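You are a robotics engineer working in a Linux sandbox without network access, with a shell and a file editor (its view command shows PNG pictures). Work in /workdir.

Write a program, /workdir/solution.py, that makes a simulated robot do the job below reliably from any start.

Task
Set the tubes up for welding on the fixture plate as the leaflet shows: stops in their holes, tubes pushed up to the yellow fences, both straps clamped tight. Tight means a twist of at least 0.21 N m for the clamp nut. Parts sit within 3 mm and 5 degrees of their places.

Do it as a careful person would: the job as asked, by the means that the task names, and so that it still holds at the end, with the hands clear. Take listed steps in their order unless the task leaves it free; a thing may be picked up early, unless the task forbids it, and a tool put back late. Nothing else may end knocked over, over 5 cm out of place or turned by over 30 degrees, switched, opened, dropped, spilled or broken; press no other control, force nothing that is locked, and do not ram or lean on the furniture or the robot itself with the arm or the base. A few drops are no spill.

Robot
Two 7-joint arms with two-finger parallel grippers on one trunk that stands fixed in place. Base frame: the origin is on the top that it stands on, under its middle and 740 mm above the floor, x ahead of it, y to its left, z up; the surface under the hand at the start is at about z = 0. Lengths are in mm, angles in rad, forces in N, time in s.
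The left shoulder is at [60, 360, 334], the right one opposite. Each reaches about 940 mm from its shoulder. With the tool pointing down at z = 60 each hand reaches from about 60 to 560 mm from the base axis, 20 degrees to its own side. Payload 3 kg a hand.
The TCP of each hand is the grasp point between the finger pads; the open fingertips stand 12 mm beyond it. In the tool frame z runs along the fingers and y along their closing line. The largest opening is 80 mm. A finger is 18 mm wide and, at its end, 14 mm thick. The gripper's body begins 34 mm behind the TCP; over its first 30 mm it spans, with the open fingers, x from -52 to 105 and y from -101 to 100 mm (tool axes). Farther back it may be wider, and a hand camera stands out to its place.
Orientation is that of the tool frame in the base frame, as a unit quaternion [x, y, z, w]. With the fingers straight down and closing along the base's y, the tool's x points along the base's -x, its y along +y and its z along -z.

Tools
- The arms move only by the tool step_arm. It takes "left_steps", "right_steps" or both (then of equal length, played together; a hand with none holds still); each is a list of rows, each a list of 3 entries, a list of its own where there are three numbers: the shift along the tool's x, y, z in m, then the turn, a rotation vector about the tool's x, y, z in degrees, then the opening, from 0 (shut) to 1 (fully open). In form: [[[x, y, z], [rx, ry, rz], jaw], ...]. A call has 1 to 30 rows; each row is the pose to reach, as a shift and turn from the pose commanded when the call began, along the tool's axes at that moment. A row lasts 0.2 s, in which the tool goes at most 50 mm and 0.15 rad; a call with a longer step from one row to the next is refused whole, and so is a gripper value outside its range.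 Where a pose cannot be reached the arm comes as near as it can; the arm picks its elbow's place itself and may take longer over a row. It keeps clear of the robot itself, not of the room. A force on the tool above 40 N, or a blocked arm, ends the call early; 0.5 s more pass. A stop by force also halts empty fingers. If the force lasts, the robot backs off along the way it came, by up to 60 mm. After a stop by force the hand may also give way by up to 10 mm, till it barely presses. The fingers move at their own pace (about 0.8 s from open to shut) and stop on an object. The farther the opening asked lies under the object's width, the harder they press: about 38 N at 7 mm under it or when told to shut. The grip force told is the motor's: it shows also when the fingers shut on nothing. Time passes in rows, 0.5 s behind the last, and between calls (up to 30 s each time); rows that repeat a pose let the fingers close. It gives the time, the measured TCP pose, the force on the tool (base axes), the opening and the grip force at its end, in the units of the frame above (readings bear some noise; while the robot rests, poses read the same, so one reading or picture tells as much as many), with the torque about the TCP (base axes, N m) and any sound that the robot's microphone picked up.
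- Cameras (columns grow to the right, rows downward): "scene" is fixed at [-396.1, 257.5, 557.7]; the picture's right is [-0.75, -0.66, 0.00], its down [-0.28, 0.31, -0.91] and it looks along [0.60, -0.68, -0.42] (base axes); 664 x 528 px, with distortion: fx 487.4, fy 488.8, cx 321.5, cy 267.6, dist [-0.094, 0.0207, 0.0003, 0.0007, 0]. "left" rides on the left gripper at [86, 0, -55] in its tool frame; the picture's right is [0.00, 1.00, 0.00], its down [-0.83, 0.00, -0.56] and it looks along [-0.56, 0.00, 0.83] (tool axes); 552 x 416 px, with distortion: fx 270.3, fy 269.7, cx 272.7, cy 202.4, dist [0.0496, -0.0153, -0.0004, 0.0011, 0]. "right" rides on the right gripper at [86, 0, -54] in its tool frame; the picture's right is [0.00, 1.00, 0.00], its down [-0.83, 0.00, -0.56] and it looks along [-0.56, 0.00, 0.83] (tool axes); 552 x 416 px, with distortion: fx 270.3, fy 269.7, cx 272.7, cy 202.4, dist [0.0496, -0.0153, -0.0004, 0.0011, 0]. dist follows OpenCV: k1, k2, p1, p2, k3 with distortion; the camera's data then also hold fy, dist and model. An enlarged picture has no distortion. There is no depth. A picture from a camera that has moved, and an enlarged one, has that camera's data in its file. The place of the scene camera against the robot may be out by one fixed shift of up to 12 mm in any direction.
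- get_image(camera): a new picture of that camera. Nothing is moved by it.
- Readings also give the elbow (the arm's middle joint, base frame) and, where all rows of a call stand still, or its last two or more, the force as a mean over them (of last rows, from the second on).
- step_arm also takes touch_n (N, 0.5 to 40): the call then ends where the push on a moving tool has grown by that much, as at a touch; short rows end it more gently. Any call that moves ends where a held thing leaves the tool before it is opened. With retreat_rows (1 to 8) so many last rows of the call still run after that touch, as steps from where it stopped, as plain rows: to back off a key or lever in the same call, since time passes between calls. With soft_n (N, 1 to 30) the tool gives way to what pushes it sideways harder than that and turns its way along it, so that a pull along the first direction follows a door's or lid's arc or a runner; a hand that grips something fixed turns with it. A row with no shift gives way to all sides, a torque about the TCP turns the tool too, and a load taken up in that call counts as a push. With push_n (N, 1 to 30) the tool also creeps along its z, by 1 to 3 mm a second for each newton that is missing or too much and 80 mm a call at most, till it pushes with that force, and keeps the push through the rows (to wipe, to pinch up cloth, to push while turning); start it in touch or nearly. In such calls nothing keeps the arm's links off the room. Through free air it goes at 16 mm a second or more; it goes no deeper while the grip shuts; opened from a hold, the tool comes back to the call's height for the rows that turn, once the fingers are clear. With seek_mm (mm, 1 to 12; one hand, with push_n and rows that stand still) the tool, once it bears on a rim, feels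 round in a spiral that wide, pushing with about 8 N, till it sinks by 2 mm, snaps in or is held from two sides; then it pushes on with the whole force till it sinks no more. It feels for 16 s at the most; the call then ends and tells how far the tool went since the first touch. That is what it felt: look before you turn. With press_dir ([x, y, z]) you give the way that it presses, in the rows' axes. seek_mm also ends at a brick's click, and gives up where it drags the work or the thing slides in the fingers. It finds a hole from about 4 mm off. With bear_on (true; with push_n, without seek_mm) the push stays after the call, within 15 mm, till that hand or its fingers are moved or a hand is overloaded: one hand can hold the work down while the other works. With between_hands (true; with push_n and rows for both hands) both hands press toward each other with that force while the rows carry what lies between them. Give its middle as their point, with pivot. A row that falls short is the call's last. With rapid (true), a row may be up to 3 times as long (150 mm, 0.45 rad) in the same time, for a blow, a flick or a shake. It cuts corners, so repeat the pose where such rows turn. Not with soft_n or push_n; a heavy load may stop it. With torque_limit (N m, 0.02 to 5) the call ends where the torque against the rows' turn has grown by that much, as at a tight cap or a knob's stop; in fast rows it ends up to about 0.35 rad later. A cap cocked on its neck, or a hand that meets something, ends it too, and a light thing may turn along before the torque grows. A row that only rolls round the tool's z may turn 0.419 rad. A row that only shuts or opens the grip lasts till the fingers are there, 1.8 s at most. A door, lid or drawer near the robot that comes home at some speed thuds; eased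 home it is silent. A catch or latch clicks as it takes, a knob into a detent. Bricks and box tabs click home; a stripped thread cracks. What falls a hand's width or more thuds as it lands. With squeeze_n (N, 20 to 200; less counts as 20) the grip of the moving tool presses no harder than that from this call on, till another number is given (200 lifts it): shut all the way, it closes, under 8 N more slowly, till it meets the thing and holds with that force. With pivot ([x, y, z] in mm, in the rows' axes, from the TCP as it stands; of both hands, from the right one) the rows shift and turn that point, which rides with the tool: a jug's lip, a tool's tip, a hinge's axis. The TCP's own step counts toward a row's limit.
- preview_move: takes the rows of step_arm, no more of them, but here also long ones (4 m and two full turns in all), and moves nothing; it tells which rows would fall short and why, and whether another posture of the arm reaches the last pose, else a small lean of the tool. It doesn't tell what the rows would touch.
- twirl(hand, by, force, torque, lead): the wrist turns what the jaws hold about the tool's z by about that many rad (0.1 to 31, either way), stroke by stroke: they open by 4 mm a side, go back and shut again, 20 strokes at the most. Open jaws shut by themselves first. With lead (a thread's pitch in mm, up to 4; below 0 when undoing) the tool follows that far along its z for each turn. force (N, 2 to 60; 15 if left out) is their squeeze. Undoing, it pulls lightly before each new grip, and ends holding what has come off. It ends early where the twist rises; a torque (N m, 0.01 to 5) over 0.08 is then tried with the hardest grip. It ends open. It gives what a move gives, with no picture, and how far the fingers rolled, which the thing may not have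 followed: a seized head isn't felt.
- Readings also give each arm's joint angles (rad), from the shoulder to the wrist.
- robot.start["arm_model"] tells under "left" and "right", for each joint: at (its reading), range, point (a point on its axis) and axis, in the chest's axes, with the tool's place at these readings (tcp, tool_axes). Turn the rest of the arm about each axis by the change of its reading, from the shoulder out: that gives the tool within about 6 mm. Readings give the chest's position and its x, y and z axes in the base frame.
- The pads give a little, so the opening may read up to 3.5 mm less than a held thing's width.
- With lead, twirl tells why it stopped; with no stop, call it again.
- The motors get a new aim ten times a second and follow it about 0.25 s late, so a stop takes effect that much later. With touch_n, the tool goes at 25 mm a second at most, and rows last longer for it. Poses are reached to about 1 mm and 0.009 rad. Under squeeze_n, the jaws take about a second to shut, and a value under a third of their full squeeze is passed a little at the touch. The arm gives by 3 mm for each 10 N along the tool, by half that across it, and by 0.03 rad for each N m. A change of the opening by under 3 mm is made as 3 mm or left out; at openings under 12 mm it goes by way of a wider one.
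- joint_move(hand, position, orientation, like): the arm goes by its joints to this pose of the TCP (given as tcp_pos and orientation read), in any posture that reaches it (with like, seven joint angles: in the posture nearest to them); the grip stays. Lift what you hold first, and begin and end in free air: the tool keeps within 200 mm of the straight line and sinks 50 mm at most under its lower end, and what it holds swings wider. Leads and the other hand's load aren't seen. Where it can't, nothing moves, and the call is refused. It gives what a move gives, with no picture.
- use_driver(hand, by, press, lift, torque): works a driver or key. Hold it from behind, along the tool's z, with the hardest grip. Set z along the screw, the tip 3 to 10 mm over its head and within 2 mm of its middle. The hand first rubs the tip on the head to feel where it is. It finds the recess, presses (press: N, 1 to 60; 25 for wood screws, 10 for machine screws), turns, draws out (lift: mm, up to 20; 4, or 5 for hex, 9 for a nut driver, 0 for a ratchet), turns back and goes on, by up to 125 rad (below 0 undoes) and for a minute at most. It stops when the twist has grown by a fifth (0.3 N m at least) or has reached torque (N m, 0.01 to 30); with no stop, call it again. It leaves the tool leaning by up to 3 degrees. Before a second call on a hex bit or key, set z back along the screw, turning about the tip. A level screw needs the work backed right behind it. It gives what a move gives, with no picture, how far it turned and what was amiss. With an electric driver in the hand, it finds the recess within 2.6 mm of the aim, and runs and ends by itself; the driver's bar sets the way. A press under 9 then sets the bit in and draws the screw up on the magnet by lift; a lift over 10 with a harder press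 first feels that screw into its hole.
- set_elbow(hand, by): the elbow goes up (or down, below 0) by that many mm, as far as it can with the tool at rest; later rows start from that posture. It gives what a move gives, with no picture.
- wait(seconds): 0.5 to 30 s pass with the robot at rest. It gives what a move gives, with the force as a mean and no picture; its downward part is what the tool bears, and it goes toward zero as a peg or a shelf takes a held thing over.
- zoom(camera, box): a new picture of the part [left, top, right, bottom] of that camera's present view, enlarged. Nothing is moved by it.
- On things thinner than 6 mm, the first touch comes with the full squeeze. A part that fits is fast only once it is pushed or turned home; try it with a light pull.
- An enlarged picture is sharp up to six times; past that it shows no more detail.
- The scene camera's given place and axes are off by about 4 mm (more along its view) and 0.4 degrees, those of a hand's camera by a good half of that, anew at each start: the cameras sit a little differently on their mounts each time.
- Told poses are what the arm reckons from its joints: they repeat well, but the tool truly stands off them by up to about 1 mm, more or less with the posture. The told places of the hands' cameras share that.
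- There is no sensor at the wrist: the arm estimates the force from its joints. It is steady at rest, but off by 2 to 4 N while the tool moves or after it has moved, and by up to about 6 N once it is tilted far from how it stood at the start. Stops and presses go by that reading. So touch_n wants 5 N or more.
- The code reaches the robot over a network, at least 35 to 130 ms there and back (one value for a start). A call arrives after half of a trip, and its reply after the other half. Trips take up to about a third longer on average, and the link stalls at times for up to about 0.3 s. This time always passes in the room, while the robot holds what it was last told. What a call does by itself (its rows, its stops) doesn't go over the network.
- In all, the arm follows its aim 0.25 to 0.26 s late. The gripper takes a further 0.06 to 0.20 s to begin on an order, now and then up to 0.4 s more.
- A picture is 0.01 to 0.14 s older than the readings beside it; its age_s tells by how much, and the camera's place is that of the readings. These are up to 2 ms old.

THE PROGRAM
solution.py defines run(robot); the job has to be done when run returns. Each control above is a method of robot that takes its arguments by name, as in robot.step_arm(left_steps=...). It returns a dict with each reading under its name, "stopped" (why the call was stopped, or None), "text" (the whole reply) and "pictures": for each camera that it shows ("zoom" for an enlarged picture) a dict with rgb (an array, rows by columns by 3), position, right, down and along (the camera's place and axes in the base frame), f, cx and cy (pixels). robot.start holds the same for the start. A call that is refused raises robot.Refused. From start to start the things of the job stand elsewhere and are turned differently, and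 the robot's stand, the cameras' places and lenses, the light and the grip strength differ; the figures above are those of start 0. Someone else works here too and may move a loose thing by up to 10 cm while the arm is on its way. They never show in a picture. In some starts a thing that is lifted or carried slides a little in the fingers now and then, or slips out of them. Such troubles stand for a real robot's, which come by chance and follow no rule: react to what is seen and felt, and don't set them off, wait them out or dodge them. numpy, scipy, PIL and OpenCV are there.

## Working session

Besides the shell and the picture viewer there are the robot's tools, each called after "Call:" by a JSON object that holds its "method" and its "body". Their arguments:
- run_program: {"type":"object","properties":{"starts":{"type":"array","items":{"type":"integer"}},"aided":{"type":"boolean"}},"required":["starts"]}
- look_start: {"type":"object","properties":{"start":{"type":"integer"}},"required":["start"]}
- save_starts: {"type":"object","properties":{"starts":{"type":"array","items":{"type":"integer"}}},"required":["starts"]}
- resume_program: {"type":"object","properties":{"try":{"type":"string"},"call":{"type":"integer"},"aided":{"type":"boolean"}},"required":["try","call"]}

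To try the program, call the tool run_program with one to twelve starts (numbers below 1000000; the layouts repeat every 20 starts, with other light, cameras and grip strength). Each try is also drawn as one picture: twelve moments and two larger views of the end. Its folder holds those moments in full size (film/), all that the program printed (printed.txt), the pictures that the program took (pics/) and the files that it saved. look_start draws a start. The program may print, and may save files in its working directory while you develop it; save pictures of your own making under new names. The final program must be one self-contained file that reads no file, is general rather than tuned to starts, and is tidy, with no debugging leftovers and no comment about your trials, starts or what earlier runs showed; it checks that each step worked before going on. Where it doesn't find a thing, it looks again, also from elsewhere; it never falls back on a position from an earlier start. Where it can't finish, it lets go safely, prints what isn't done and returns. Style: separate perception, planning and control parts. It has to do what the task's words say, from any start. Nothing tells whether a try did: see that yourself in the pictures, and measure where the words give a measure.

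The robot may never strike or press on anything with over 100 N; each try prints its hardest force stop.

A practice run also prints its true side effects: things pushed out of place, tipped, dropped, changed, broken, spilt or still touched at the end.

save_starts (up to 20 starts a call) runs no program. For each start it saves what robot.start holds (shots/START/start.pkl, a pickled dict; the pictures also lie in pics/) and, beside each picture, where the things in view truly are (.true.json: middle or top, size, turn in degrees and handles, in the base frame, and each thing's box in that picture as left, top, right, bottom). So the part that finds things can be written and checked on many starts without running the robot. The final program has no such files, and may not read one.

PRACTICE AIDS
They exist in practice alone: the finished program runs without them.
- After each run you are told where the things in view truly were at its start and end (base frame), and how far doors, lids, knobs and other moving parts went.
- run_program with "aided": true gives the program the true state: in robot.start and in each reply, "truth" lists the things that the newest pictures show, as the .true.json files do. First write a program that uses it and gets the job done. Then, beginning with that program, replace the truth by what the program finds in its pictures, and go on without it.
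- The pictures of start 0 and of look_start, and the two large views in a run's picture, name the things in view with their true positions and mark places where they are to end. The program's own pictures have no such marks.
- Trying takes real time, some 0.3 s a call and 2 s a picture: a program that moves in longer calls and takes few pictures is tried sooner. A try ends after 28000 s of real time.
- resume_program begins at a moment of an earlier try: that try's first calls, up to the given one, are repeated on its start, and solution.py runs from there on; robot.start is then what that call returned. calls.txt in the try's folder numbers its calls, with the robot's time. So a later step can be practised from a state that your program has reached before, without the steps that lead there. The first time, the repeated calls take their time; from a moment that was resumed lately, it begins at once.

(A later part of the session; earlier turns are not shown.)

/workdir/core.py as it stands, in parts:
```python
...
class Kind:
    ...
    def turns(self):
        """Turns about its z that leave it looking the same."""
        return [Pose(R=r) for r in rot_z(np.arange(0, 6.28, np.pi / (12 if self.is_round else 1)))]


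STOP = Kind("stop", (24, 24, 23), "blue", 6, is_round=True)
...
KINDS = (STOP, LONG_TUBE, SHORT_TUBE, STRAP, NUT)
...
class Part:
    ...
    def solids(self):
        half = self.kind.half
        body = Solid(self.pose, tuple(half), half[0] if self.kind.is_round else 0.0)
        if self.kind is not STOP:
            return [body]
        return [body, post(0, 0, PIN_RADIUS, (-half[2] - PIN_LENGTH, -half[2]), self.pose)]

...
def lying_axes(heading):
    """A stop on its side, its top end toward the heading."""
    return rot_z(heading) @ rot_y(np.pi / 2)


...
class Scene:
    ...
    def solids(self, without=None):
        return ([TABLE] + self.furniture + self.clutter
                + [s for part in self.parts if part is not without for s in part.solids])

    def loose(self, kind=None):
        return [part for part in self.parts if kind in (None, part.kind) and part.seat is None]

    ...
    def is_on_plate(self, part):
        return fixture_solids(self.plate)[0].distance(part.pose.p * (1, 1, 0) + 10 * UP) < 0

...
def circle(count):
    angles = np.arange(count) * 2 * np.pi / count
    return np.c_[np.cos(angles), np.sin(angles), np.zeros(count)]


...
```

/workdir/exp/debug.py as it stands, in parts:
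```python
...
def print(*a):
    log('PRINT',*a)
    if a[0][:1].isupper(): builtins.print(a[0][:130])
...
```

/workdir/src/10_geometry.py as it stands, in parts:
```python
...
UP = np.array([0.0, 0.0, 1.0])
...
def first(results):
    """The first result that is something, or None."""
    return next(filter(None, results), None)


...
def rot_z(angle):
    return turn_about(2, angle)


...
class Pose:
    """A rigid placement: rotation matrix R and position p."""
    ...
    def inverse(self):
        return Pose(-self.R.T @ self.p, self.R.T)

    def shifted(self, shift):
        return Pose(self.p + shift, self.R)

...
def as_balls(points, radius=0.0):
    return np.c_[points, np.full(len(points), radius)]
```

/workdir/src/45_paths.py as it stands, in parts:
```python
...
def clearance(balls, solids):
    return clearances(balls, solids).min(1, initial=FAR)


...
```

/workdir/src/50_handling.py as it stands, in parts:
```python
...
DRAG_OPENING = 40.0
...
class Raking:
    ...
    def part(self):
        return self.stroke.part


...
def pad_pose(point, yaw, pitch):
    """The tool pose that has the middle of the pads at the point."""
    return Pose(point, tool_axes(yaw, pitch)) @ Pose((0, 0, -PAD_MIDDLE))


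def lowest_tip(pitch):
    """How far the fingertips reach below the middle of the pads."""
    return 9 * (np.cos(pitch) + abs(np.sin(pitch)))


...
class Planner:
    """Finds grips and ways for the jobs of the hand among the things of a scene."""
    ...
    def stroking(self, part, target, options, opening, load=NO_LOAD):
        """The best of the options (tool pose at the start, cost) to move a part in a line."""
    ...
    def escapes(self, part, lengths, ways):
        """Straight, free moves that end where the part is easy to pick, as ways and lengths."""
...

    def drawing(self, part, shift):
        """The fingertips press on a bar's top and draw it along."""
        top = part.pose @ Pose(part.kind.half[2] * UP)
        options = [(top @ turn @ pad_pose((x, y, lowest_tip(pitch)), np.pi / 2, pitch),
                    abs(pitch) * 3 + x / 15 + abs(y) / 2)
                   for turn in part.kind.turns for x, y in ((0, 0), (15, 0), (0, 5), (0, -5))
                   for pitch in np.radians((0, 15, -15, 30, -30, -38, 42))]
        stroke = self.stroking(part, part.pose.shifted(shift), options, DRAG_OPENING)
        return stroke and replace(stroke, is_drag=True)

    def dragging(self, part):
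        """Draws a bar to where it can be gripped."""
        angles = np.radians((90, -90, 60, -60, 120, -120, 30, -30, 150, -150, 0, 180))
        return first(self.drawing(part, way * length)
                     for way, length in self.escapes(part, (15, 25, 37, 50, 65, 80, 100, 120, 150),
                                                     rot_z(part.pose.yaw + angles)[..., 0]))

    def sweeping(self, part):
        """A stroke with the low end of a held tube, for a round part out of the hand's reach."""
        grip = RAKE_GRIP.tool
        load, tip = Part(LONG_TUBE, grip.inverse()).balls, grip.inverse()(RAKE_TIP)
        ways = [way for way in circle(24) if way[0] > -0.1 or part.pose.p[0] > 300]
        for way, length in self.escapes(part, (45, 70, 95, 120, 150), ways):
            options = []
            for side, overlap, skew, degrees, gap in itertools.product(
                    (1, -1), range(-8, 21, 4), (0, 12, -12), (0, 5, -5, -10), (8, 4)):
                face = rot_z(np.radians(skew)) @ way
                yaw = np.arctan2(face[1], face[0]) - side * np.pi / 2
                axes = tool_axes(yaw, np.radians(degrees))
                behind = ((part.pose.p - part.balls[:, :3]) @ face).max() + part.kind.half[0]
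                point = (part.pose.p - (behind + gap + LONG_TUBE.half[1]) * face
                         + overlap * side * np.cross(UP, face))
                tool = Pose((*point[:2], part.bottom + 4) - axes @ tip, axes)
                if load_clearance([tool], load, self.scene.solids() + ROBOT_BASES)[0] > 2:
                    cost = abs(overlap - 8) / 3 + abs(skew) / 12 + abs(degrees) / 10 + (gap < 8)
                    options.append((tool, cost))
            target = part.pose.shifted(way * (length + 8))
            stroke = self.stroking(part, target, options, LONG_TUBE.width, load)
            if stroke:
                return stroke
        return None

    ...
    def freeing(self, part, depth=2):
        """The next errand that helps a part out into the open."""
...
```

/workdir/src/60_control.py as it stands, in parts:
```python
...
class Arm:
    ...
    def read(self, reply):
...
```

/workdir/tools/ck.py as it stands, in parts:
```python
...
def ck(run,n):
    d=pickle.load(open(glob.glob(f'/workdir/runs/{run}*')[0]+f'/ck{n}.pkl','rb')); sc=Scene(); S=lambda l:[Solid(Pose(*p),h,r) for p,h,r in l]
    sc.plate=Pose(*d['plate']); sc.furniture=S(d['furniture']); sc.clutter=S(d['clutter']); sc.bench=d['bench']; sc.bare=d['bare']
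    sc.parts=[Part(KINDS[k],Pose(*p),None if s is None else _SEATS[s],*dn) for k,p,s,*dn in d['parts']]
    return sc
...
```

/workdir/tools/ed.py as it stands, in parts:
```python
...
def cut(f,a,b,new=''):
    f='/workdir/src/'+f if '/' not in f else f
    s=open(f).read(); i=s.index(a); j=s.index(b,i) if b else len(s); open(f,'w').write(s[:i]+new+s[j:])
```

Call:
{"method": "run_program", "body": {"starts": [120,121,122,123,124,130,135,136,138,139]}}

```text
start 120: the program ran to its end; ended at 1445 s after 772 calls; force stops 0; side effects: none; picture: runs/040_start120/film.png
truly, at the start (base frame, mm): long tube middle [454.0, -92.0, 13.0], turned 9.0 degrees; long tube middle [318.0, -186.0, 13.0], turned 1.0 degrees; short tube middle [191.0, -261.0, 13.0], turned -8.0 degrees; short tube middle [404.0, -257.0, 13.0], turned -177.0 degrees; short tube middle [515.0, -806.0, 13.0], turned 179.0 degrees; round stop middle [87.0, -527.0, 17.0], turned -150.0 degrees; round stop middle [168.0, -803.0, 17.0], turned -122.0 degrees; round stop middle [37.0, -731.0, 17.0], turned -91.0 degrees; round stop middle [163.0, -556.0, 17.0], turned -136.0 degrees; round stop middle [93.0, -780.0, 17.0], turned 41.0 degrees; round stop middle [68.0, -592.0, 17.0], turned -51.0 degrees; clamp strap middle [458.0, -704.0, 6.0], turned -85.0 degrees; clamp strap middle [415.0, -752.0, 6.0], turned -92.0 degrees; clamp nut middle [491.0, -436.0, 6.0], turned -119.0 degrees; clamp nut middle [472.0, -543.0, 6.0], turned 152.0 degrees; stop block middle [260.0, -765.0, 9.0], turned -90.0 degrees
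truly, at the end (base frame, mm): long tube middle [390.0, -465.0, 33.0], turned -90.0 degrees; long tube middle [241.0, -465.0, 33.0], turned -90.0 degrees; short tube middle [316.0, -440.0, 33.0], turned 0.0 degrees; short tube middle [316.0, -340.0, 33.0], turned -180.0 degrees; short tube middle [316.0, -590.0, 33.0], turned 0.0 degrees; round stop middle [315.0, -565.0, 26.0], turned 105.0 degrees; round stop middle [315.0, -615.0, 26.0], turned -15.0 degrees; round stop middle [215.0, -365.0, 26.0], turned 38.0 degrees; round stop middle [215.0, -565.0, 26.0], turned -135.0 degrees; round stop middle [315.0, -465.0, 26.0], turned 73.0 degrees; round stop middle [315.0, -415.0, 26.0], turned -20.0 degrees; clamp strap middle [315.0, -514.0, 51.0], turned 90.0 degrees; clamp strap middle [315.0, -365.0, 51.0], turned -90.0 degrees; clamp nut middle [315.0, -365.0, 63.0], turned 121.0 degrees; clamp nut middle [315.0, -515.0, 63.0], turned 95.0 degrees; stop block middle [260.0, -765.0, 9.0], turned -90.0 degrees
Looking again: the stop at (167, -804) is no longer there.
Looking again: the stop sits askew in the fingers.
The tubes are set up and both straps are clamped.

start 121: the program ran to its end; ended at 1677 s after 879 calls; force stops 0; side effects: none; picture: runs/040_start121/film.png
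truly, at the start (base frame, mm): long tube middle [525.0, -3.0, 13.0], turned -178.0 degrees; long tube middle [365.0, -60.0, 13.0], turned 0.0 degrees; short tube middle [184.0, -111.0, 13.0], turned -179.0 degrees; short tube middle [371.0, -148.0, 13.0], turned -24.0 degrees; short tube middle [398.0, -722.0, 13.0], turned -36.0 degrees; round stop middle [381.0, -640.0, 17.0], turned 90.0 degrees; round stop middle [82.0, -707.0, 17.0], turned -3.0 degrees; round stop middle [291.0, -769.0, 17.0], turned 176.0 degrees; round stop middle [475.0, -364.0, 17.0], turned 6.0 degrees; round stop middle [340.0, -574.0, 12.0], turned 2.0 degrees; round stop middle [97.0, -564.0, 17.0], turned 12.0 degrees; clamp strap middle [425.0, -601.0, 6.0], turned -89.0 degrees; clamp strap middle [502.0, -648.0, 6.0], turned -89.0 degrees; clamp nut middle [464.0, -277.0, 6.0], turned -140.0 degrees; clamp nut middle [471.0, -506.0, 6.0], turned 43.0 degrees; stop block middle [260.0, -665.0, 9.0], turned -90.0 degrees
truly, at the end (base frame, mm): long tube middle [241.0, -365.0, 33.0], turned -90.0 degrees; long tube middle [390.0, -365.0, 33.0], turned -90.0 degrees; short tube middle [316.0, -339.0, 33.0], turned -180.0 degrees; short tube middle [316.0, -240.0, 33.0], turned 180.0 degrees; short tube middle [316.0, -491.0, 33.0], turned -180.0 degrees; round stop middle [215.0, -465.0, 26.0], turned -150.0 degrees; round stop middle [315.0, -465.0, 26.0], turned -150.0 degrees; round stop middle [315.0, -365.0, 26.0], turned 146.0 degrees; round stop middle [215.0, -265.0, 26.0], turned -128.0 degrees; round stop middle [315.0, -515.0, 26.0], turned 165.0 degrees; round stop middle [315.0, -315.0, 26.0], turned -33.0 degrees; clamp strap middle [315.0, -264.0, 51.0], turned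 -90.0 degrees; clamp strap middle [314.0, -415.0, 51.0], turned -89.0 degrees; clamp nut middle [315.0, -265.0, 63.0], turned 145.0 degrees; clamp nut middle [315.0, -415.0, 63.0], turned -112.0 degrees; stop block middle [260.0, -665.0, 9.0], turned -90.0 degrees
Looking again: the stop at (82, -706) is no longer there.
Looking again: the stop does not go down into its place.
Looking again: the short tube cannot be put in with this grip.
The tubes are set up and both straps are clamped.

start 122: the program ran to its end; ended at 1433 s after 739 calls; force stops 0; side effects: none; picture: runs/040_start122/film.png
truly, at the start (base frame, mm): long tube middle [398.0, 6.0, 13.0], turned -172.0 degrees; long tube middle [372.0, -67.0, 13.0], turned -1.0 degrees; short tube middle [381.0, -138.0, 13.0], turned 23.0 degrees; short tube middle [474.0, -362.0, 13.0], turned 75.0 degrees; round stop middle [347.0, -645.0, 17.0], turned -121.0 degrees; round stop middle [421.0, -598.0, 17.0], turned -136.0 degrees; round stop middle [341.0, -706.0, 17.0], turned -163.0 degrees; round stop middle [368.0, -578.0, 17.0], turned 43.0 degrees; clamp strap middle [414.0, -768.0, 6.0], turned -90.0 degrees; clamp strap middle [571.0, -646.0, 6.0], turned -93.0 degrees; clamp nut middle [469.0, -586.0, 6.0], turned -179.0 degrees; clamp nut middle [487.0, -503.0, 6.0], turned -128.0 degrees; welding leaflet middle [638.0, -360.0, 133.0], turned -89.0 degrees; stop block middle [260.0, -665.0, 9.0], turned -90.0 degrees; rubber glide middle [486.0, 94.0, 6.0], turned -90.0 degrees; rubber glide middle [414.0, 94.0, 6.0], turned -90.0 degrees
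truly, at the end (base frame, mm): long tube middle [241.0, -365.0, 33.0], turned -90.0 degrees; long tube middle [390.0, -366.0, 33.0], turned -90.0 degrees; short tube middle [316.0, -240.0, 33.0], turned 0.0 degrees; short tube middle [316.0, -489.0, 33.0], turned 180.0 degrees; short tube middle [316.0, -340.0, 33.0], turned 0.0 degrees; round stop middle [215.0, -465.0, 26.0], turned -1.0 degrees; round stop middle [315.0, -315.0, 26.0], turned -106.0 degrees; round stop middle [315.0, -465.0, 26.0], turned -43.0 degrees; round stop middle [215.0, -265.0, 26.0], turned -151.0 degrees; round stop middle [315.0, -365.0, 26.0], turned 163.0 degrees; round stop middle [315.0, -515.0, 26.0], turned 28.0 degrees; clamp strap middle [315.0, -416.0, 51.0], turned -90.0 degrees; clamp strap middle [316.0, -265.0, 51.0], turned 90.0 degrees; clamp nut middle [315.0, -415.0, 63.0], turned -5.0 degrees; clamp nut middle [315.0, -265.0, 63.0], turned -50.0 degrees; stop block middle [260.0, -665.0, 9.0], turned -90.0 degrees
The tubes are set up and both straps are clamped.

start 123: the program ran to its end; ended at 1873 s after 991 calls; force stops 0; side effects: none; picture: runs/040_start123/film.png
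truly, at the start (base frame, mm): long tube middle [443.0, 79.0, 13.0], turned -2.0 degrees; long tube middle [472.0, -50.0, 13.0], turned -7.0 degrees; short tube middle [158.0, -92.0, 13.0], turned -14.0 degrees; short tube middle [493.0, -260.0, 13.0], turned 69.0 degrees; short tube middle [370.0, -725.0, 13.0], turned -176.0 degrees; round stop middle [99.0, -710.0, 17.0], turned -94.0 degrees; round stop middle [169.0, -373.0, 17.0], turned 69.0 degrees; round stop middle [450.0, -452.0, 17.0], turned 46.0 degrees; clamp strap middle [439.0, -554.0, 6.0], turned -91.0 degrees; clamp strap middle [411.0, -603.0, 6.0], turned -89.0 degrees; clamp nut middle [490.0, -681.0, 6.0], turned 6.0 degrees; clamp nut middle [506.0, -503.0, 6.0], turned 158.0 degrees; welding leaflet middle [645.0, -382.0, 133.0], turned -89.0 degrees; rubber glide middle [486.0, 144.0, 6.0], turned -90.0 degrees; rubber glide middle [414.0, 144.0, 6.0], turned -90.0 degrees; knurled foot middle [331.0, 144.0, 24.0], turned -90.0 degrees
truly, at the end (base frame, mm): long tube middle [241.0, -315.0, 33.0], turned -90.0 degrees; long tube middle [390.0, -315.0, 33.0], turned -90.0 degrees; short tube middle [316.0, -190.0, 33.0], turned 0.0 degrees; short tube middle [316.0, -290.0, 33.0], turned 180.0 degrees; short tube middle [316.0, -441.0, 33.0], turned 0.0 degrees; round stop middle [315.0, -415.0, 26.0], turned 19.0 degrees; round stop middle [315.0, -315.0, 26.0], turned 86.0 degrees; round stop middle [315.0, -265.0, 26.0], turned -47.0 degrees; round stop middle [215.0, -415.0, 26.0], turned 18.0 degrees; round stop middle [215.0, -215.0, 26.0], turned 120.0 degrees; round stop middle [315.0, -465.0, 26.0], turned 76.0 degrees; clamp strap middle [315.0, -365.0, 51.0], turned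 -90.0 degrees; clamp strap middle [315.0, -215.0, 51.0], turned -90.0 degrees; clamp nut middle [315.0, -365.0, 63.0], turned 151.0 degrees; clamp nut middle [315.0, -215.0, 63.0], turned 180.0 degrees; stop block middle [260.0, -615.0, 9.0], turned -90.0 degrees
Looking again: the stop does not go down into its place.
The tubes are set up and both straps are clamped.

start 124: the program ran to its end; ended at 1589 s after 804 calls; force stops 0; side effects: none; picture: runs/040_start124/film.png
truly, at the start (base frame, mm): long tube middle [341.0, -199.0, 13.0], turned -5.0 degrees; long tube middle [365.0, -260.0, 13.0], turned 0.0 degrees; short tube middle [297.0, -352.0, 13.0], turned 8.0 degrees; short tube middle [484.0, -421.0, 13.0], turned -94.0 degrees; short tube middle [478.0, -823.0, 13.0], turned 9.0 degrees; round stop middle [165.0, -470.0, 17.0], turned 124.0 degrees; round stop middle [442.0, -677.0, 17.0], turned -75.0 degrees; round stop middle [583.0, -907.0, 17.0], turned 21.0 degrees; round stop middle [100.0, -530.0, 17.0], turned 119.0 degrees; round stop middle [96.0, -789.0, 17.0], turned -29.0 degrees; round stop middle [418.0, -982.0, 17.0], turned 156.0 degrees; clamp strap middle [266.0, -755.0, 6.0], turned -90.0 degrees; clamp strap middle [93.0, -656.0, 6.0], turned 12.0 degrees; clamp nut middle [448.0, -323.0, 6.0], turned -10.0 degrees; clamp nut middle [490.0, -581.0, 6.0], turned 43.0 degrees; rubber glide middle [486.0, -34.0, 6.0], turned -90.0 degrees
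truly, at the end (base frame, mm): long tube middle [241.0, -565.0, 33.0], turned -90.0 degrees; long tube middle [390.0, -565.0, 33.0], turned 90.0 degrees; short tube middle [316.0, -440.0, 33.0], turned 180.0 degrees; short tube middle [316.0, -690.0, 33.0], turned -180.0 degrees; short tube middle [316.0, -540.0, 33.0], turned -180.0 degrees; round stop middle [315.0, -565.0, 26.0], turned 16.0 degrees; round stop middle [215.0, -665.0, 26.0], turned -75.0 degrees; round stop middle [315.0, -665.0, 26.0], turned 126.0 degrees; round stop middle [315.0, -515.0, 26.0], turned 74.0 degrees; round stop middle [215.0, -465.0, 26.0], turned 106.0 degrees; round stop middle [315.0, -715.0, 26.0], turned -83.0 degrees; clamp strap middle [315.0, -614.0, 51.0], turned -90.0 degrees; clamp strap middle [315.0, -465.0, 51.0], turned 90.0 degrees; clamp nut middle [315.0, -465.0, 63.0], turned -27.0 degrees; clamp nut middle [315.0, -615.0, 63.0], turned -22.0 degrees; stop block middle [260.0, -865.0, 9.0], turned -90.0 degrees
Looking again: the strap is not in the fingers.
The tubes are set up and both straps are clamped.

start 130: the program ran to its end; ended at 1521 s after 807 calls; force stops 0; side effects: none; picture: runs/040_start130/film.png
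truly, at the start (base frame, mm): long tube middle [429.0, 5.0, 13.0], turned -7.0 degrees; long tube middle [340.0, -56.0, 13.0], turned 1.0 degrees; short tube middle [287.0, -143.0, 13.0], turned 154.0 degrees; short tube middle [508.0, -124.0, 13.0], turned -4.0 degrees; short tube middle [472.0, -710.0, 13.0], turned -11.0 degrees; round stop middle [354.0, -557.0, 17.0], turned 23.0 degrees; round stop middle [492.0, -502.0, 17.0], turned -165.0 degrees; round stop middle [150.0, -511.0, 12.0], turned 90.0 degrees; round stop middle [88.0, -591.0, 17.0], turned 11.0 degrees; round stop middle [150.0, -626.0, 17.0], turned -139.0 degrees; round stop middle [340.0, -699.0, 17.0], turned 93.0 degrees; clamp strap middle [433.0, -609.0, 6.0], turned -85.0 degrees; clamp strap middle [425.0, -656.0, 6.0], turned -90.0 degrees; clamp nut middle [486.0, -444.0, 6.0], turned 96.0 degrees; clamp nut middle [462.0, -245.0, 6.0], turned -161.0 degrees; rubber glide middle [486.0, 94.0, 6.0], turned -90.0 degrees
truly, at the end (base frame, mm): long tube middle [241.0, -365.0, 33.0], turned 90.0 degrees; long tube middle [390.0, -366.0, 33.0], turned -90.0 degrees; short tube middle [316.0, -340.0, 33.0], turned 0.0 degrees; short tube middle [316.0, -240.0, 33.0], turned 0.0 degrees; short tube middle [316.0, -490.0, 33.0], turned 180.0 degrees; round stop middle [315.0, -365.0, 26.0], turned -37.0 degrees; round stop middle [215.0, -465.0, 26.0], turned 0.0 degrees; round stop middle [315.0, -515.0, 26.0], turned 44.0 degrees; round stop middle [215.0, -265.0, 26.0], turned -125.0 degrees; round stop middle [315.0, -315.0, 26.0], turned -109.0 degrees; round stop middle [315.0, -465.0, 26.0], turned 153.0 degrees; clamp strap middle [315.0, -416.0, 51.0], turned -90.0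 degrees; clamp strap middle [315.0, -265.0, 51.0], turned 90.0 degrees; clamp nut middle [315.0, -415.0, 63.0], turned 107.0 degrees; clamp nut middle [315.0, -265.0, 63.0], turned 110.0 degrees; stop block middle [260.0, -665.0, 9.0], turned -90.0 degrees
Looking again: the nut is not in the fingers.
The tubes are set up and both straps are clamped.

start 135: the program ran to its end; ended at 1627 s after 876 calls; force stops 0; side effects: none; picture: runs/040_start135/film.png
truly, at the start (base frame, mm): long tube middle [336.0, 3.0, 13.0], turned -6.0 degrees; long tube middle [428.0, -91.0, 13.0], turned 1.0 degrees; short tube middle [153.0, -152.0, 13.0], turned 51.0 degrees; short tube middle [494.0, -232.0, 13.0], turned -93.0 degrees; short tube middle [392.0, -731.0, 13.0], turned 164.0 degrees; round stop middle [234.0, -559.0, 17.0], turned -23.0 degrees; round stop middle [438.0, -497.0, 17.0], turned 86.0 degrees; round stop middle [492.0, -499.0, 17.0], turned -7.0 degrees; round stop middle [433.0, -583.0, 17.0], turned 92.0 degrees; round stop middle [469.0, -430.0, 12.0], turned -98.0 degrees; clamp strap middle [413.0, -647.0, 6.0], turned -82.0 degrees; clamp nut middle [501.0, -438.0, 6.0], turned -108.0 degrees; clamp nut middle [497.0, -360.0, 6.0], turned -158.0 degrees; rubber glide middle [486.0, 94.0, 6.0], turned -90.0 degrees; rubber glide middle [414.0, 94.0, 6.0], turned -90.0 degrees; rubber glide middle [486.0, 166.0, 6.0], turned -90.0 degrees
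truly, at the end (base frame, mm): long tube middle [241.0, -365.0, 33.0], turned 90.0 degrees; long tube middle [390.0, -365.0, 33.0], turned -90.0 degrees; short tube middle [316.0, -240.0, 33.0], turned 180.0 degrees; short tube middle [316.0, -340.0, 33.0], turned 0.0 degrees; short tube middle [316.0, -490.0, 33.0], turned 0.0 degrees; round stop middle [215.0, -465.0, 26.0], turned 8.0 degrees; round stop middle [315.0, -365.0, 26.0], turned 85.0 degrees; round stop middle [315.0, -465.0, 26.0], turned 116.0 degrees; round stop middle [315.0, -315.0, 26.0], turned 24.0 degrees; round stop middle [215.0, -265.0, 26.0], turned -42.0 degrees; round stop middle [315.0, -515.0, 26.0], turned -93.0 degrees; clamp strap middle [314.0, -414.0, 51.0], turned -90.0 degrees; clamp strap middle [315.0, -265.0, 51.0], turned -90.0 degrees; clamp nut middle [315.0, -415.0, 63.0], turned -93.0 degrees; clamp nut middle [315.0, -265.0, 63.0], turned 127.0 degrees; stop block middle [260.0, -665.0, 9.0], turned -90.0 degrees
The tubes are set up and both straps are clamped.

start 136: the program ran to its end; ended at 1390 s after 729 calls; force stops 2, the hardest at 40 N; side effects: none; picture: runs/040_start136/film.png
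truly, at the start (base frame, mm): long tube middle [300.0, 104.0, 13.0], turned 3.0 degrees; long tube middle [347.0, 46.0, 13.0], turned 1.0 degrees; short tube middle [115.0, -78.0, 13.0], turned -17.0 degrees; short tube middle [466.0, -88.0, 13.0], turned 97.0 degrees; short tube middle [453.0, -613.0, 13.0], turned 180.0 degrees; round stop middle [466.0, -360.0, 17.0], turned -94.0 degrees; round stop middle [338.0, -457.0, 17.0], turned -57.0 degrees; round stop middle [399.0, -658.0, 17.0], turned -145.0 degrees; round stop middle [179.0, -527.0, 17.0], turned 76.0 degrees; clamp strap middle [419.0, -511.0, 6.0], turned -93.0 degrees; clamp strap middle [414.0, -569.0, 6.0], turned -89.0 degrees; clamp nut middle [496.0, -422.0, 6.0], turned -22.0 degrees; clamp nut middle [473.0, -272.0, 6.0], turned -20.0 degrees; welding leaflet middle [644.0, -237.0, 133.0], turned -91.0 degrees; stop block middle [260.0, -565.0, 9.0], turned -90.0 degrees; rubber glide middle [486.0, 194.0, 6.0], turned -90.0 degrees
truly, at the end (base frame, mm): long tube middle [241.0, -265.0, 33.0], turned -90.0 degrees; long tube middle [390.0, -265.0, 33.0], turned -90.0 degrees; short tube middle [316.0, -240.0, 33.0], turned 0.0 degrees; short tube middle [316.0, -140.0, 33.0], turned 0.0 degrees; short tube middle [316.0, -389.0, 33.0], turned 0.0 degrees; round stop middle [215.0, -165.0, 26.0], turned -50.0 degrees; round stop middle [315.0, -215.0, 26.0], turned -116.0 degrees; round stop middle [315.0, -415.0, 26.0], turned -45.0 degrees; round stop middle [315.0, -265.0, 26.0], turned 13.0 degrees; round stop middle [315.0, -365.0, 26.0], turned 20.0 degrees; round stop middle [215.0, -365.0, 26.0], turned 31.0 degrees; clamp strap middle [315.0, -164.0, 51.0], turned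 90.0 degrees; clamp strap middle [315.0, -314.0, 51.0], turned -90.0 degrees; clamp nut middle [315.0, -315.0, 63.0], turned -98.0 degrees; clamp nut middle [315.0, -165.0, 63.0], turned -23.0 degrees; stop block middle [260.0, -565.0, 9.0], turned -90.0 degrees
The tubes are set up and both straps are clamped.

start 138: the program ran to its end; ended at 472 s after 161 calls; force stops 0; side effects: none; picture: runs/040_start138/film.png
truly, at the start (base frame, mm): long tube middle [374.0, 4.0, 13.0], turned 1.0 degrees; long tube middle [294.0, -54.0, 13.0], turned 0.0 degrees; short tube middle [237.0, -153.0, 13.0], turned -157.0 degrees; short tube middle [423.0, -328.0, 13.0], turned -109.0 degrees; short tube middle [352.0, -716.0, 13.0], turned -1.0 degrees; round stop middle [411.0, -512.0, 17.0], turned -92.0 degrees; round stop middle [345.0, -581.0, 12.0], turned -1.0 degrees; round stop middle [90.0, -656.0, 17.0], turned -65.0 degrees; round stop middle [400.0, -557.0, 17.0], turned 22.0 degrees; round stop middle [369.0, -656.0, 17.0], turned -157.0 degrees; round stop middle [296.0, -595.0, 17.0], turned -54.0 degrees; clamp strap middle [443.0, -603.0, 6.0], turned 91.0 degrees; clamp strap middle [430.0, -761.0, 6.0], turned -89.0 degrees; clamp nut middle [438.0, -177.0, 6.0], turned 94.0 degrees; clamp nut middle [438.0, -438.0, 6.0], turned -103.0 degrees; welding leaflet middle [580.0, -356.0, 133.0], turned -93.0 degrees
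truly, at the end (base frame, mm): long tube middle [374.0, 4.0, 13.0], turned 1.0 degrees; long tube middle [294.0, -54.0, 13.0], turned 0.0 degrees; short tube middle [237.0, -153.0, 13.0], turned -157.0 degrees; short tube middle [423.0, -328.0, 13.0], turned -109.0 degrees; short tube middle [352.0, -716.0, 13.0], turned -1.0 degrees; round stop middle [411.0, -512.0, 17.0], turned -92.0 degrees; round stop middle [345.0, -581.0, 12.0], turned -1.0 degrees; round stop middle [322.0, -249.0, 32.0], turned 156.0 degrees; round stop middle [400.0, -557.0, 17.0], turned 22.0 degrees; round stop middle [369.0, -656.0, 17.0], turned -157.0 degrees; round stop middle [296.0, -595.0, 17.0], turned -54.0 degrees; clamp strap middle [443.0, -603.0, 6.0], turned 91.0 degrees; clamp strap middle [430.0, -761.0, 6.0], turned -89.0 degrees; clamp nut middle [438.0, -177.0, 6.0], turned 94.0 degrees; clamp nut middle [438.0, -438.0, 6.0], turned -103.0 degrees; knurled foot middle [209.0, 94.0, 24.0], turned -90.0 degrees
Looking again: the stop is not in the fingers.
Looking again: the stop at (300, -350) is no longer there.
Looking again: no stop can be gripped.
Looking again: no stop can be gripped.
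Looking again: no stop can be gripped.
Looking again: no stop can be gripped.
Looking again: no stop can be gripped.
The job is not finished: the attempts with the stop have run out.
Not done: put in (stop), put in (stop), put in (stop), put in (stop), put in (stop), put in (stop), put in (long tube), push home

start 139: the program ran to its end; ended at 1486 s after 765 calls; force stops 0; side effects: none; picture: runs/040_start139/film.png
truly, at the start (base frame, mm): long tube middle [469.0, -81.0, 13.0], turned 0.0 degrees; long tube middle [231.0, -180.0, 13.0], turned -15.0 degrees; short tube middle [293.0, -270.0, 13.0], turned 5.0 degrees; short tube middle [446.0, -225.0, 13.0], turned 8.0 degrees; short tube middle [394.0, -848.0, 13.0], turned 165.0 degrees; round stop middle [270.0, -661.0, 17.0], turned -70.0 degrees; round stop middle [137.0, -619.0, 17.0], turned -23.0 degrees; round stop middle [210.0, -877.0, 17.0], turned -74.0 degrees; round stop middle [143.0, -435.0, 12.0], turned 93.0 degrees; round stop middle [623.0, -782.0, 17.0], turned -128.0 degrees; round stop middle [137.0, -794.0, 17.0], turned -163.0 degrees; clamp strap middle [423.0, -688.0, 6.0], turned -95.0 degrees; clamp strap middle [462.0, -760.0, 6.0], turned -87.0 degrees; clamp nut middle [475.0, -449.0, 6.0], turned -176.0 degrees; clamp nut middle [458.0, -526.0, 6.0], turned 73.0 degrees; stop block middle [260.0, -765.0, 9.0], turned -90.0 degrees
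truly, at the end (base frame, mm): long tube middle [241.0, -465.0, 33.0], turned 90.0 degrees; long tube middle [390.0, -465.0, 33.0], turned -90.0 degrees; short tube middle [316.0, -441.0, 33.0], turned 0.0 degrees; short tube middle [316.0, -340.0, 33.0], turned 0.0 degrees; short tube middle [316.0, -590.0, 33.0], turned -180.0 degrees; round stop middle [215.0, -365.0, 26.0], turned -24.0 degrees; round stop middle [315.0, -415.0, 26.0], turned 7.0 degrees; round stop middle [315.0, -565.0, 26.0], turned 32.0 degrees; round stop middle [315.0, -615.0, 26.0], turned 145.0 degrees; round stop middle [315.0, -465.0, 26.0], turned -146.0 degrees; round stop middle [215.0, -565.0, 26.0], turned -43.0 degrees; clamp strap middle [315.0, -515.0, 51.0], turned 90.0 degrees; clamp strap middle [315.0, -365.0, 51.0], turned -90.0 degrees; clamp nut middle [315.0, -365.0, 63.0], turned 42.0 degrees; clamp nut middle [315.0, -515.0, 63.0], turned 5.0 degrees; stop block middle [260.0, -765.0, 9.0], turned -90.0 degrees
Planning anew: the arm cannot follow the way.
The tubes are set up and both straps are clamped.
```

```bash
cd /workdir; cut -c1-230 runs/040_start138/log.txt | head -50; grep -n -B6 -A3 "40 N\|above" runs/040_start136/log.txt | cut -c1-230 | head -60
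```

```text
  59 stock v12 41s [6, 2, 3, 2, 2] plate [ 314.73 -264.68   20.13] clutter []
  59 == put_in stop [-150.     0.    11.5] ck1
  59 pick the stop at (90, -655) cost 2.3 0.1 0.8 (81,-653,31.9 y164 p53) -> (165,-255,40.4 y90 p53) open 40.0 40.0
  94   settle v13 stop m 1.00 s 1.00 d [-0.08  0.25 -0.  ] at [  90.11 -654.95   23.13] e 0.60
  99   descend gap -0.2 off [-0.03 -0.36] cmd [-0.26 -0.34  0.06] deg 0.14 F [0.8 0.7 1.1] 
 102   picked w 22.0 F [ 0.8  0.4 -1.3]
 105   swing False [ 0.2  -0.06 -0.66  2.84  0.58  1.25  0.16] [ 0.07 -0.05 -0.63  2.85  0.64  1.23  0.17] stopped (right hand): the held thing left the tool; the commanded pose is now the measured one
 105 PRINT Looking again: the stop is not in the fingers.
 134   review v19 True 
 134 stock v19 11s [6, 2, 3, 2, 2] plate [ 314.73 -264.68   20.13] clutter []
 134 == put_in stop [-150.     0.    11.5] ck2
 134 freeing the stop at (300, -350) Transfer the stop at (300, -350) 0s
 134 pick the stop at (300, -350) cost 2.3 1.7 0.2 (295,-357,39.6 y57 p-34) -> (75,-624,31.8 y0 p56) open 40.0 40.0
 155   settle v20 stop m 0.10 s 1.00 d [-10.68   1.09  11.  ] at [ 289.43 -348.75   43.13] e 0.60
 155 PRINT Looking again: the stop at (300, -350) is no longer there.
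 181   review v26 True 
 181 stock v26 11s [6, 2, 3, 2, 2] plate [ 314.73 -264.68   20.13] clutter []
 181 == put_in stop [-150.     0.    11.5] ck3
 181 freeing the stop at (324, -244) NoneType None 41s
 181 PRINT Looking again: no stop can be gripped.
 218   swing False [ 0.84 -1.3  -0.66  2.75 -0.26  2.1   0.71] [ 0.7  -1.19 -0.53  2.72 -0.2   2.04  0.61] None
 218   swing False [ 0.84 -1.3  -0.66  2.75 -0.26  2.1   0.71] [ 0.7  -1.19 -0.53  2.72 -0.2   2.04  0.61] None
 218   swing False [ 0.84 -1.3  -0.66  2.75 -0.26  2.1   0.71] [ 0.7  -1.19 -0.53  2.72 -0.2   2.04  0.61] None
 218   swing False [ 0.84 -1.3  -0.66  2.75 -0.26  2.1   0.71] [ 0.7  -1.19 -0.53  2.72 -0.2   2.04  0.61] None
 218   swing False [ 0.84 -1.3  -0.66  2.75 -0.26  2.1   0.71] [ 0.7  -1.19 -0.53  2.72 -0.2   2.04  0.61] None
 249   review v32 True 
 249 stock v32 12s [6, 2, 3, 2, 2] plate [ 314.73 -264.68   20.13] clutter [[-82.0, -616.0, 64.0]]
 249 == put_in stop [-150.     0.    11.5] ck4
 249 freeing the stop at (325, -243) NoneType None 43s
 249 PRINT Looking again: no stop can be gripped.
 298   review v38 True 
 298 stock v38 12s [6, 2, 3, 2, 2] plate [ 314.73 -264.68   20.13] clutter []
 298 == put_in stop [-150.     0.    11.5] ck5
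 298 freeing the stop at (323, -242) NoneType None 52s
 298 PRINT Looking again: no stop can be gripped.
 355   review v44 True 
 355 stock v44 11s [6, 2, 3, 2, 2] plate [ 314.73 -264.68   20.13] clutter []
 355 == put_in stop [-150.     0.    11.5] ck6
 355 freeing the stop at (325, -244) NoneType None 46s
 355 PRINT Looking again: no stop can be gripped.
 404   review v50 True 
 404 stock v50 15s [6, 2, 3, 2, 2] plate [ 314.73 -264.68   20.13] clutter []
 404 == put_in stop [-150.     0.    11.5] ck7
 404 freeing the stop at (326, -244) NoneType None 47s
 404 PRINT Looking again: no stop can be gripped.
 441   swing False [ 0.84 -1.3  -0.66  2.75 -0.26  2.1   0.71] [ 0.69 -1.18 -0.49  2.7  -0.19  2.04  0.63] None
 441   swing False [ 0.84 -1.3  -0.66  2.75 -0.26  2.1   0.71] [ 0.69 -1.18 -0.49  2.7  -0.19  2.04  0.63] None
 441   swing False [ 0.84 -1.3  -0.66  2.75 -0.26  2.1   0.71] [ 0.69 -1.18 -0.49  2.7  -0.19  2.04  0.63] None
 441   swing False [ 0.84 -1.3  -0.66  2.75 -0.26  2.1   0.71] [ 0.69 -1.18 -0.49  2.7  -0.19  2.04  0.63] None
 441   swing False [ 0.84 -1.3  -0.66  2.75 -0.26  2.1   0.71] [ 0.69 -1.18 -0.49  2.7  -0.19  2.04  0.63] None
61- 270   descend gap 0.6 off [0.28 0.39] cmd [ 0.13  0.42 -0.12] deg 0.06 F [ 1.4 -0.6 -1. ] 
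62- 281   settle v27 long tube m 0.97 s 1.00 d [-0.64 -1.09  0.  ] at [ 368.79 -274.32   32.9 ] e 1.00
63- 281   shift [-0.02 -0.24]
64- 281   inspect v27 long tube [-21.4   -9.83   0.  ] deg 0.11
65- 281 shove {} 0.0 the long tube at (369, -274) [-0.02  9.79 -0.  ] (369,-435,39.4 y0 p0) cost 0.4
66- 294   descend gap 0.3 off [-0.45 -0.1 ] cmd [-0.25  0.09  0.2 ] deg 0.48 F [0.6 0.9 0.7] 
67: 295   play False [ 369.46 -422.89   39.81] want [ 369.16 -414.6    39.4 ] F [1.7 0.5 0.7] in row 5 : passed its limit at 40 N (the readings are from after the stop)
68- 304   settle v28 long tube m 0.99 s 1.00 d [ 0.09 -2.11  0.  ] at [ 368.88 -266.41   32.9 ] e 1.00
69- 304   shift [-0.41 -0.03]
70- 304   inspect v28 long tube [-20.91  -2.12   0.  ] deg 0.03
--
224- 792   descend gap 0.2 off [0.1  0.54] cmd [ 0.49  0.75 -0.  ] deg 0.17 F [0.4 1.5 2.2] 
225- 792   winder span 2.60 [-0.84 -0.12  1.66  2.93  0.56  0.23 -2.36] [0.1  0.54 0.18]
226- 964   roll 1.07 of 2.60 0.12 [-0.19 -0.09 -0.04] 0.42 in row 12 : the torque grew by the amount asked
227- 984   roll 0.04 of 2.60 0.12 [-0.33  0.11 -0.16] 0.42 in row 3 : the torque grew by the amount asked
228-1040   roll 0.06 of 2.60 0.12 [ 0.17 -0.39  0.03] 0.25 in row 3 : the torque grew by the amount asked
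229-1042   drift 0.00/0.6>0.6 0.02/0.6>0.6 0.04/0.5>0.5 0.05/1.0>1.0 0.09/0.9>0.5 0.09/0.6>0.6 0.13/0.5>0.4 0.14/0.6>0.6 0.16/0.4>0.4 0.18/0.6>0.6 0.20/0.2>0.5 0.22/0.6>0.6 0.22/0.4>0.9 0.27/0.6>0.6 0.26/0.2>0.2 0.28/0.3>0.3 0.26/
230:1051   play False [ 315.   -164.94   81.67] want [ 314.87 -165.04   78.4 ] F [1.2 0.1 2.4] in row 10 : passed its limit at 40 N (the readings are from after the stop)
231-1052   play False [ 315.2  -164.94   81.57] want [ 314.87 -165.04   78.4 ] F [0.3 0.6 2.8] in row 2 : changed by as much as was asked
232-1052   descend gap 3.2 off [0.1  0.13] cmd [0.1  0.13 3.17] deg 0.19 F [0.3 0.6 2.8] in row 2 : changed by as much as was asked
233-1054   felt 0.2 squeeze 29.8 [-0.27 -0.41  1.14  2.93  0.79  0.53 -2.5 ]
```

View /workdir/runs/040_start138/film.png

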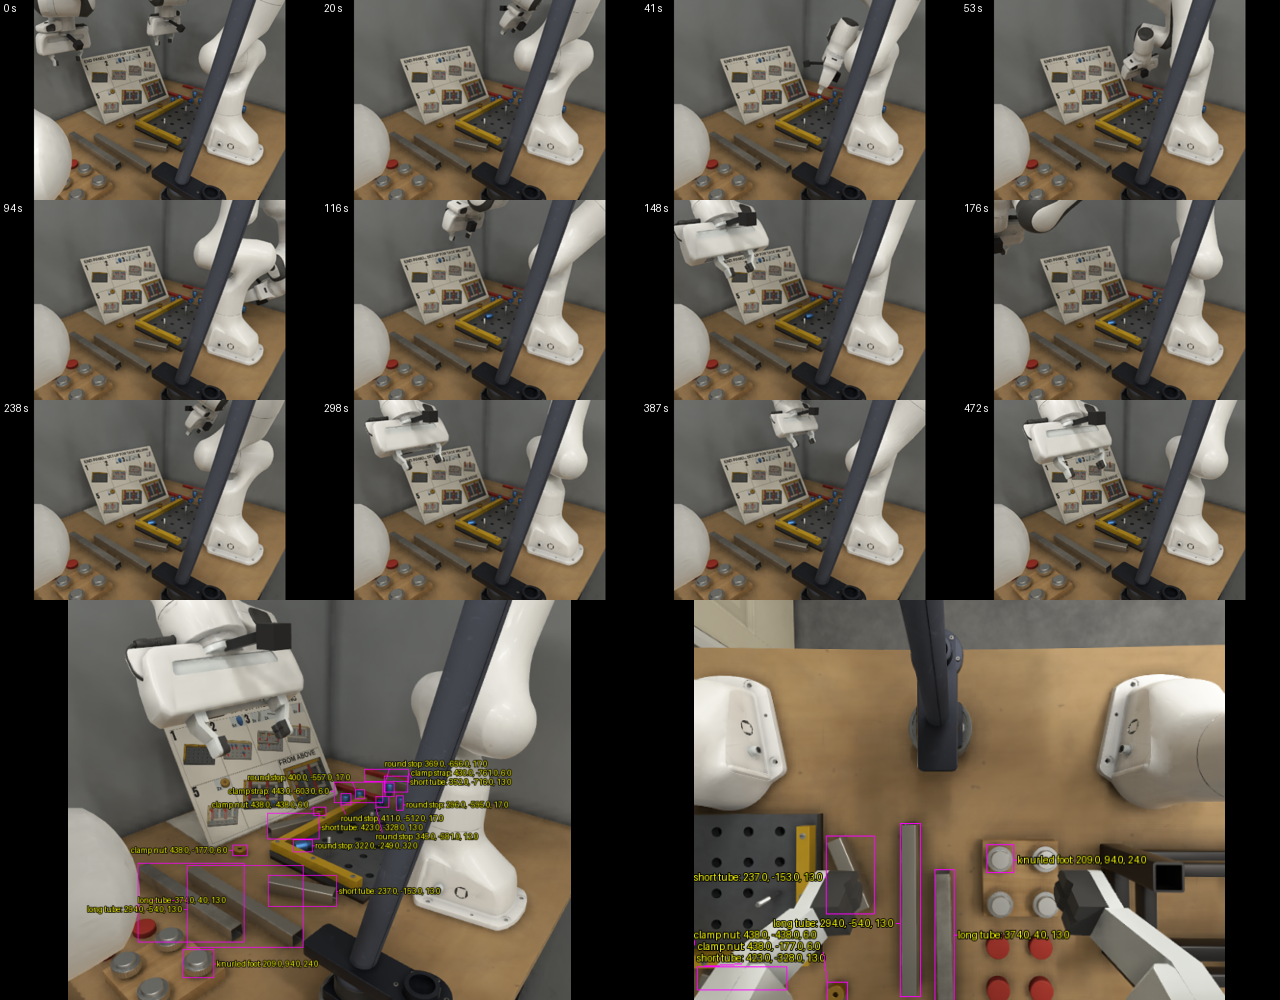

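```bash
cd /workdir && cat tools/ck.py tools/resume.py && cat > /tmp/e3.py <<'EOF'
exec(open('tools/ed.py').read())
cut('50_handling.py','    def drawing(self, part, shift):','    def sweeping','''    def drawing(self, part, shift):
        """The fingertips press on a part's top and draw it along; on a bar they are spread."""
        is_round, middle = part.kind.is_round, part.pose.p
        top = Pose((*middle[:2], part.top), rot_z(part.heading))
        spots = ((0, 0), (4, 0), (-4, 0), (0, 4), (0, -4)) if is_round else (
            (0, 0), (15, 0), (0, 5), (0, -5))
        options = [(top @ turn @ pad_pose((x, y, lowest_tip(pitch)), np.pi / 2, pitch),
                    abs(pitch) * 3 + abs(x) / 15 + abs(y) / 2)
                   for turn in part.kind.turns[::2 if is_round else 1] for x, y in spots
                   for pitch in np.radians((0, 15, -15, 30, -30, -38, 42))]
        stroke = self.stroking(part, part.pose.shifted(shift), options,
                               0.0 if is_round else DRAG_OPENING)
        return stroke and replace(stroke, is_drag=True)

    def dragging(self, part):
        """Draws a part to where it can be gripped; a lying stop so that it hardly rolls."""
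        degrees = (0, 180, 20, -20, 160, -160) if part.is_lying else (
            90, -90, 60, -60, 120, -120, 30, -30, 150, -150, 0, 180)
        ways = rot_z(part.heading + np.radians(degrees))[..., 0]
        return first(self.drawing(part, way * length) for way, length
                     in self.escapes(part, (15, 25, 37, 50, 65, 80, 100, 120, 150), ways))

''')
EOF
cat > tools/dropped.py <<'EOF'
# how often a part dropped on the plate can be got at: dropped.py RUN ck kind n seed
import sys,time; sys.path.insert(0,'/workdir/tools'); sys.path.insert(0,'/workdir')
from ck import *
np.set_printoptions(precision=0,suppress=True)
run,n,kind,N,seed=sys.argv[1],int(sys.argv[2]),KINDS[int(sys.argv[3])],int(sys.argv[4]),int(sys.argv[5])
rng=np.random.default_rng(seed); out=[]
for i in range(N):
    sc=ck(run,n); p=sc.loose(kind)[0]; S=sc.solids(p)[2:]
    while 1:
        c=sc.plate((rng.uniform(-165,38),rng.uniform(-265,38),12 if kind is STOP else 6)); a=rng.uniform(0,7)
        p.pose=Pose(c,lying_axes(a) if kind is STOP else rot_z(a))
        ring=np.vstack([circle(16)*r+z*UP for r,z in ([(12,-11.5),(12,9),(7.7,-23)] if kind is STOP else [(15,0),(15,5),(5,0)])])
        free=lambda:clearance(as_balls(p.pose(ring))[None],S)[0]>0.3 and clearance(as_balls([p.pose.p])[None],S)[0]>10
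        if free(): break
    if i%2:   # it rolls or slides on till it meets something
        d=rot_z(a+np.pi/2)[:,0]; q=p.pose
        while free() and sc.is_on_plate(p): p.pose=p.pose.shifted(d)
        p.pose=p.pose.shifted(-d) if sc.is_on_plate(p) else q
    t=time.time(); e=Planner(sc).freeing(p)
    w='-' if e is None else ('T' if isinstance(e,Transfer) else 'R' if isinstance(e,Raking) else 'D')+('' if e.part is p else 'o')
    out.append(w if w=='T' else '%s%s/%d'%(w,sc.plate.inverse()(p.pose.p)[:2],np.degrees(a)))
print(run,n,kind.name,' '.join(out),flush=True)
EOF
grep "== put_in" runs/040_start120/log.txt | cut -c1-60 | tr '\n' ';'; export OMP_NUM_THREADS=1; (timeout 560 python3 tools/dropped.py 040_start120 6 0 24 0 > /tmp/d1.txt 2>&1 &); timeout 560 python3 tools/dropped.py 040_start120 16 4 24 0; cat /tmp/d1.txt
```

```text
import sys,pickle,time,glob; sys.path.insert(0,'/workdir'); sys.path.insert(0,'/workdir/tools')
import core; from core import *
np.set_printoptions(precision=2,suppress=True,linewidth=170)
_SEATS=STOP_SEATS+[FAR_TUBE_SEAT,NEAR_TUBE_SEAT]+SHORT_TUBE_SEATS+STRAP_SEATS+NUT_SEATS
def ck(run,n):
    d=pickle.load(open(glob.glob(f'/workdir/runs/{run}*')[0]+f'/ck{n}.pkl','rb')); sc=Scene(); S=lambda l:[Solid(Pose(*p),h,r) for p,h,r in l]
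    sc.plate=Pose(*d['plate']); sc.furniture=S(d['furniture']); sc.clutter=S(d['clutter']); sc.bench=d['bench']; sc.bare=d['bare']
    sc.parts=[Part(KINDS[k],Pose(*p),None if s is None else _SEATS[s],*dn) for k,p,s,*dn in d['parts']]
    return sc
def _pitch(t): return round(float(np.degrees(np.arccos(-t.R[2,2].clip(-1,1))*np.sign(t.R[2,0]))))
def tl(t): return '(%.0f,%.0f,%.0f y%d p%d)'%(*t.p,np.degrees(np.arctan2(-t.R[0,1],t.R[1,1])),_pitch(t))
def targets(sc,seat): return [(sc.plate@seat.shifted(s),c) for s,c in drop_points(seat)]
# usage: resume.py RUN_startS CK [extras] -> builds solution.py that resumes at a checkpoint; prints the call number
import sys,glob,pickle,base64,subprocess
d=glob.glob('/workdir/runs/%s*'%sys.argv[1])[0]; raw=open(d+'/ck%s.pkl'%sys.argv[2],'rb').read(); clock=pickle.loads(raw)['clock']
open('/tmp/ck.py','w').write('\nCHECKPOINT=%r\n'%base64.b64encode(raw))
subprocess.run(['./build.sh','/tmp/ck.py','exp/debug.py']+sys.argv[3:],cwd='/workdir')
L=[l.split() for l in open(d+'/calls.txt') if l[0].isdigit()]
print(d.split('/')[-1],'call',[l for l in L if float(l[1])<=clock+0.051 and l[3] not in('get_image','zoom','preview_move')][-1])
  45 == put_in stop [-150.     0.    11.5] ck1;  90 == put_in stop [-150.  -200.    11.5] ck2; 111 == put_in stop [-50.  -50.   11.5] ck3; 136 == put_in stop [ -50.  -100.    11.5] ck4; 178 == put_in stop [ -50.  -200.    11.5] ck5; 206 == put_in stop [ -50.  -200.    11.5] ck6; 252 == put_in stop [ -50.  -250.    11.5] ck7; 366 == put_in stop [ -50.  -250.    11.5] ck8; 407 == put_in long tube [ 25.5 -99.5  12.5] ck9; 476 == put_in long tube [-123.5  -99.5   12.5] ck10; 548 == put_in short tube [-49.   25.5  12.5] ck11; 587 == put_in short tube [-49.  -75.   12.5] ck12; 618 == put_in short tube [ -49.  -225.    12.5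] ck13; 798 == put_in strap [-50.   0.  31.] ck14; 832 == put_in strap [ -50. -150.   31.] ck15; 877 == put_in nut [-50.   0.  43.] ck16;1170 == put_in nut [ -50. -150.   43.] ck17;040_start120 16 nut -[   9. -255.]/292 -[ -33. -142.]/54 -[ -19. -106.]/124 T -[-81. -42.]/285 -[ -57. -127.]/373 -[-157.  -43.]/246 -[-162.  -24.]/6 -[ -11. -110.]/372 -[ -96. -133.]/387 -[-81. -17.]/251 T T T -[ -28. -169.]/285 -[-58. -24.]/241 -[-21. -26.]/320 -[ -63. -176.]/217 -[-14.  -7.]/55 -[-30.  -4.]/393 -[ -23. -176.]/307 -[-58. -18.]/399 -[ -12. -132.]/235 -[ -34. -162.]/70
```

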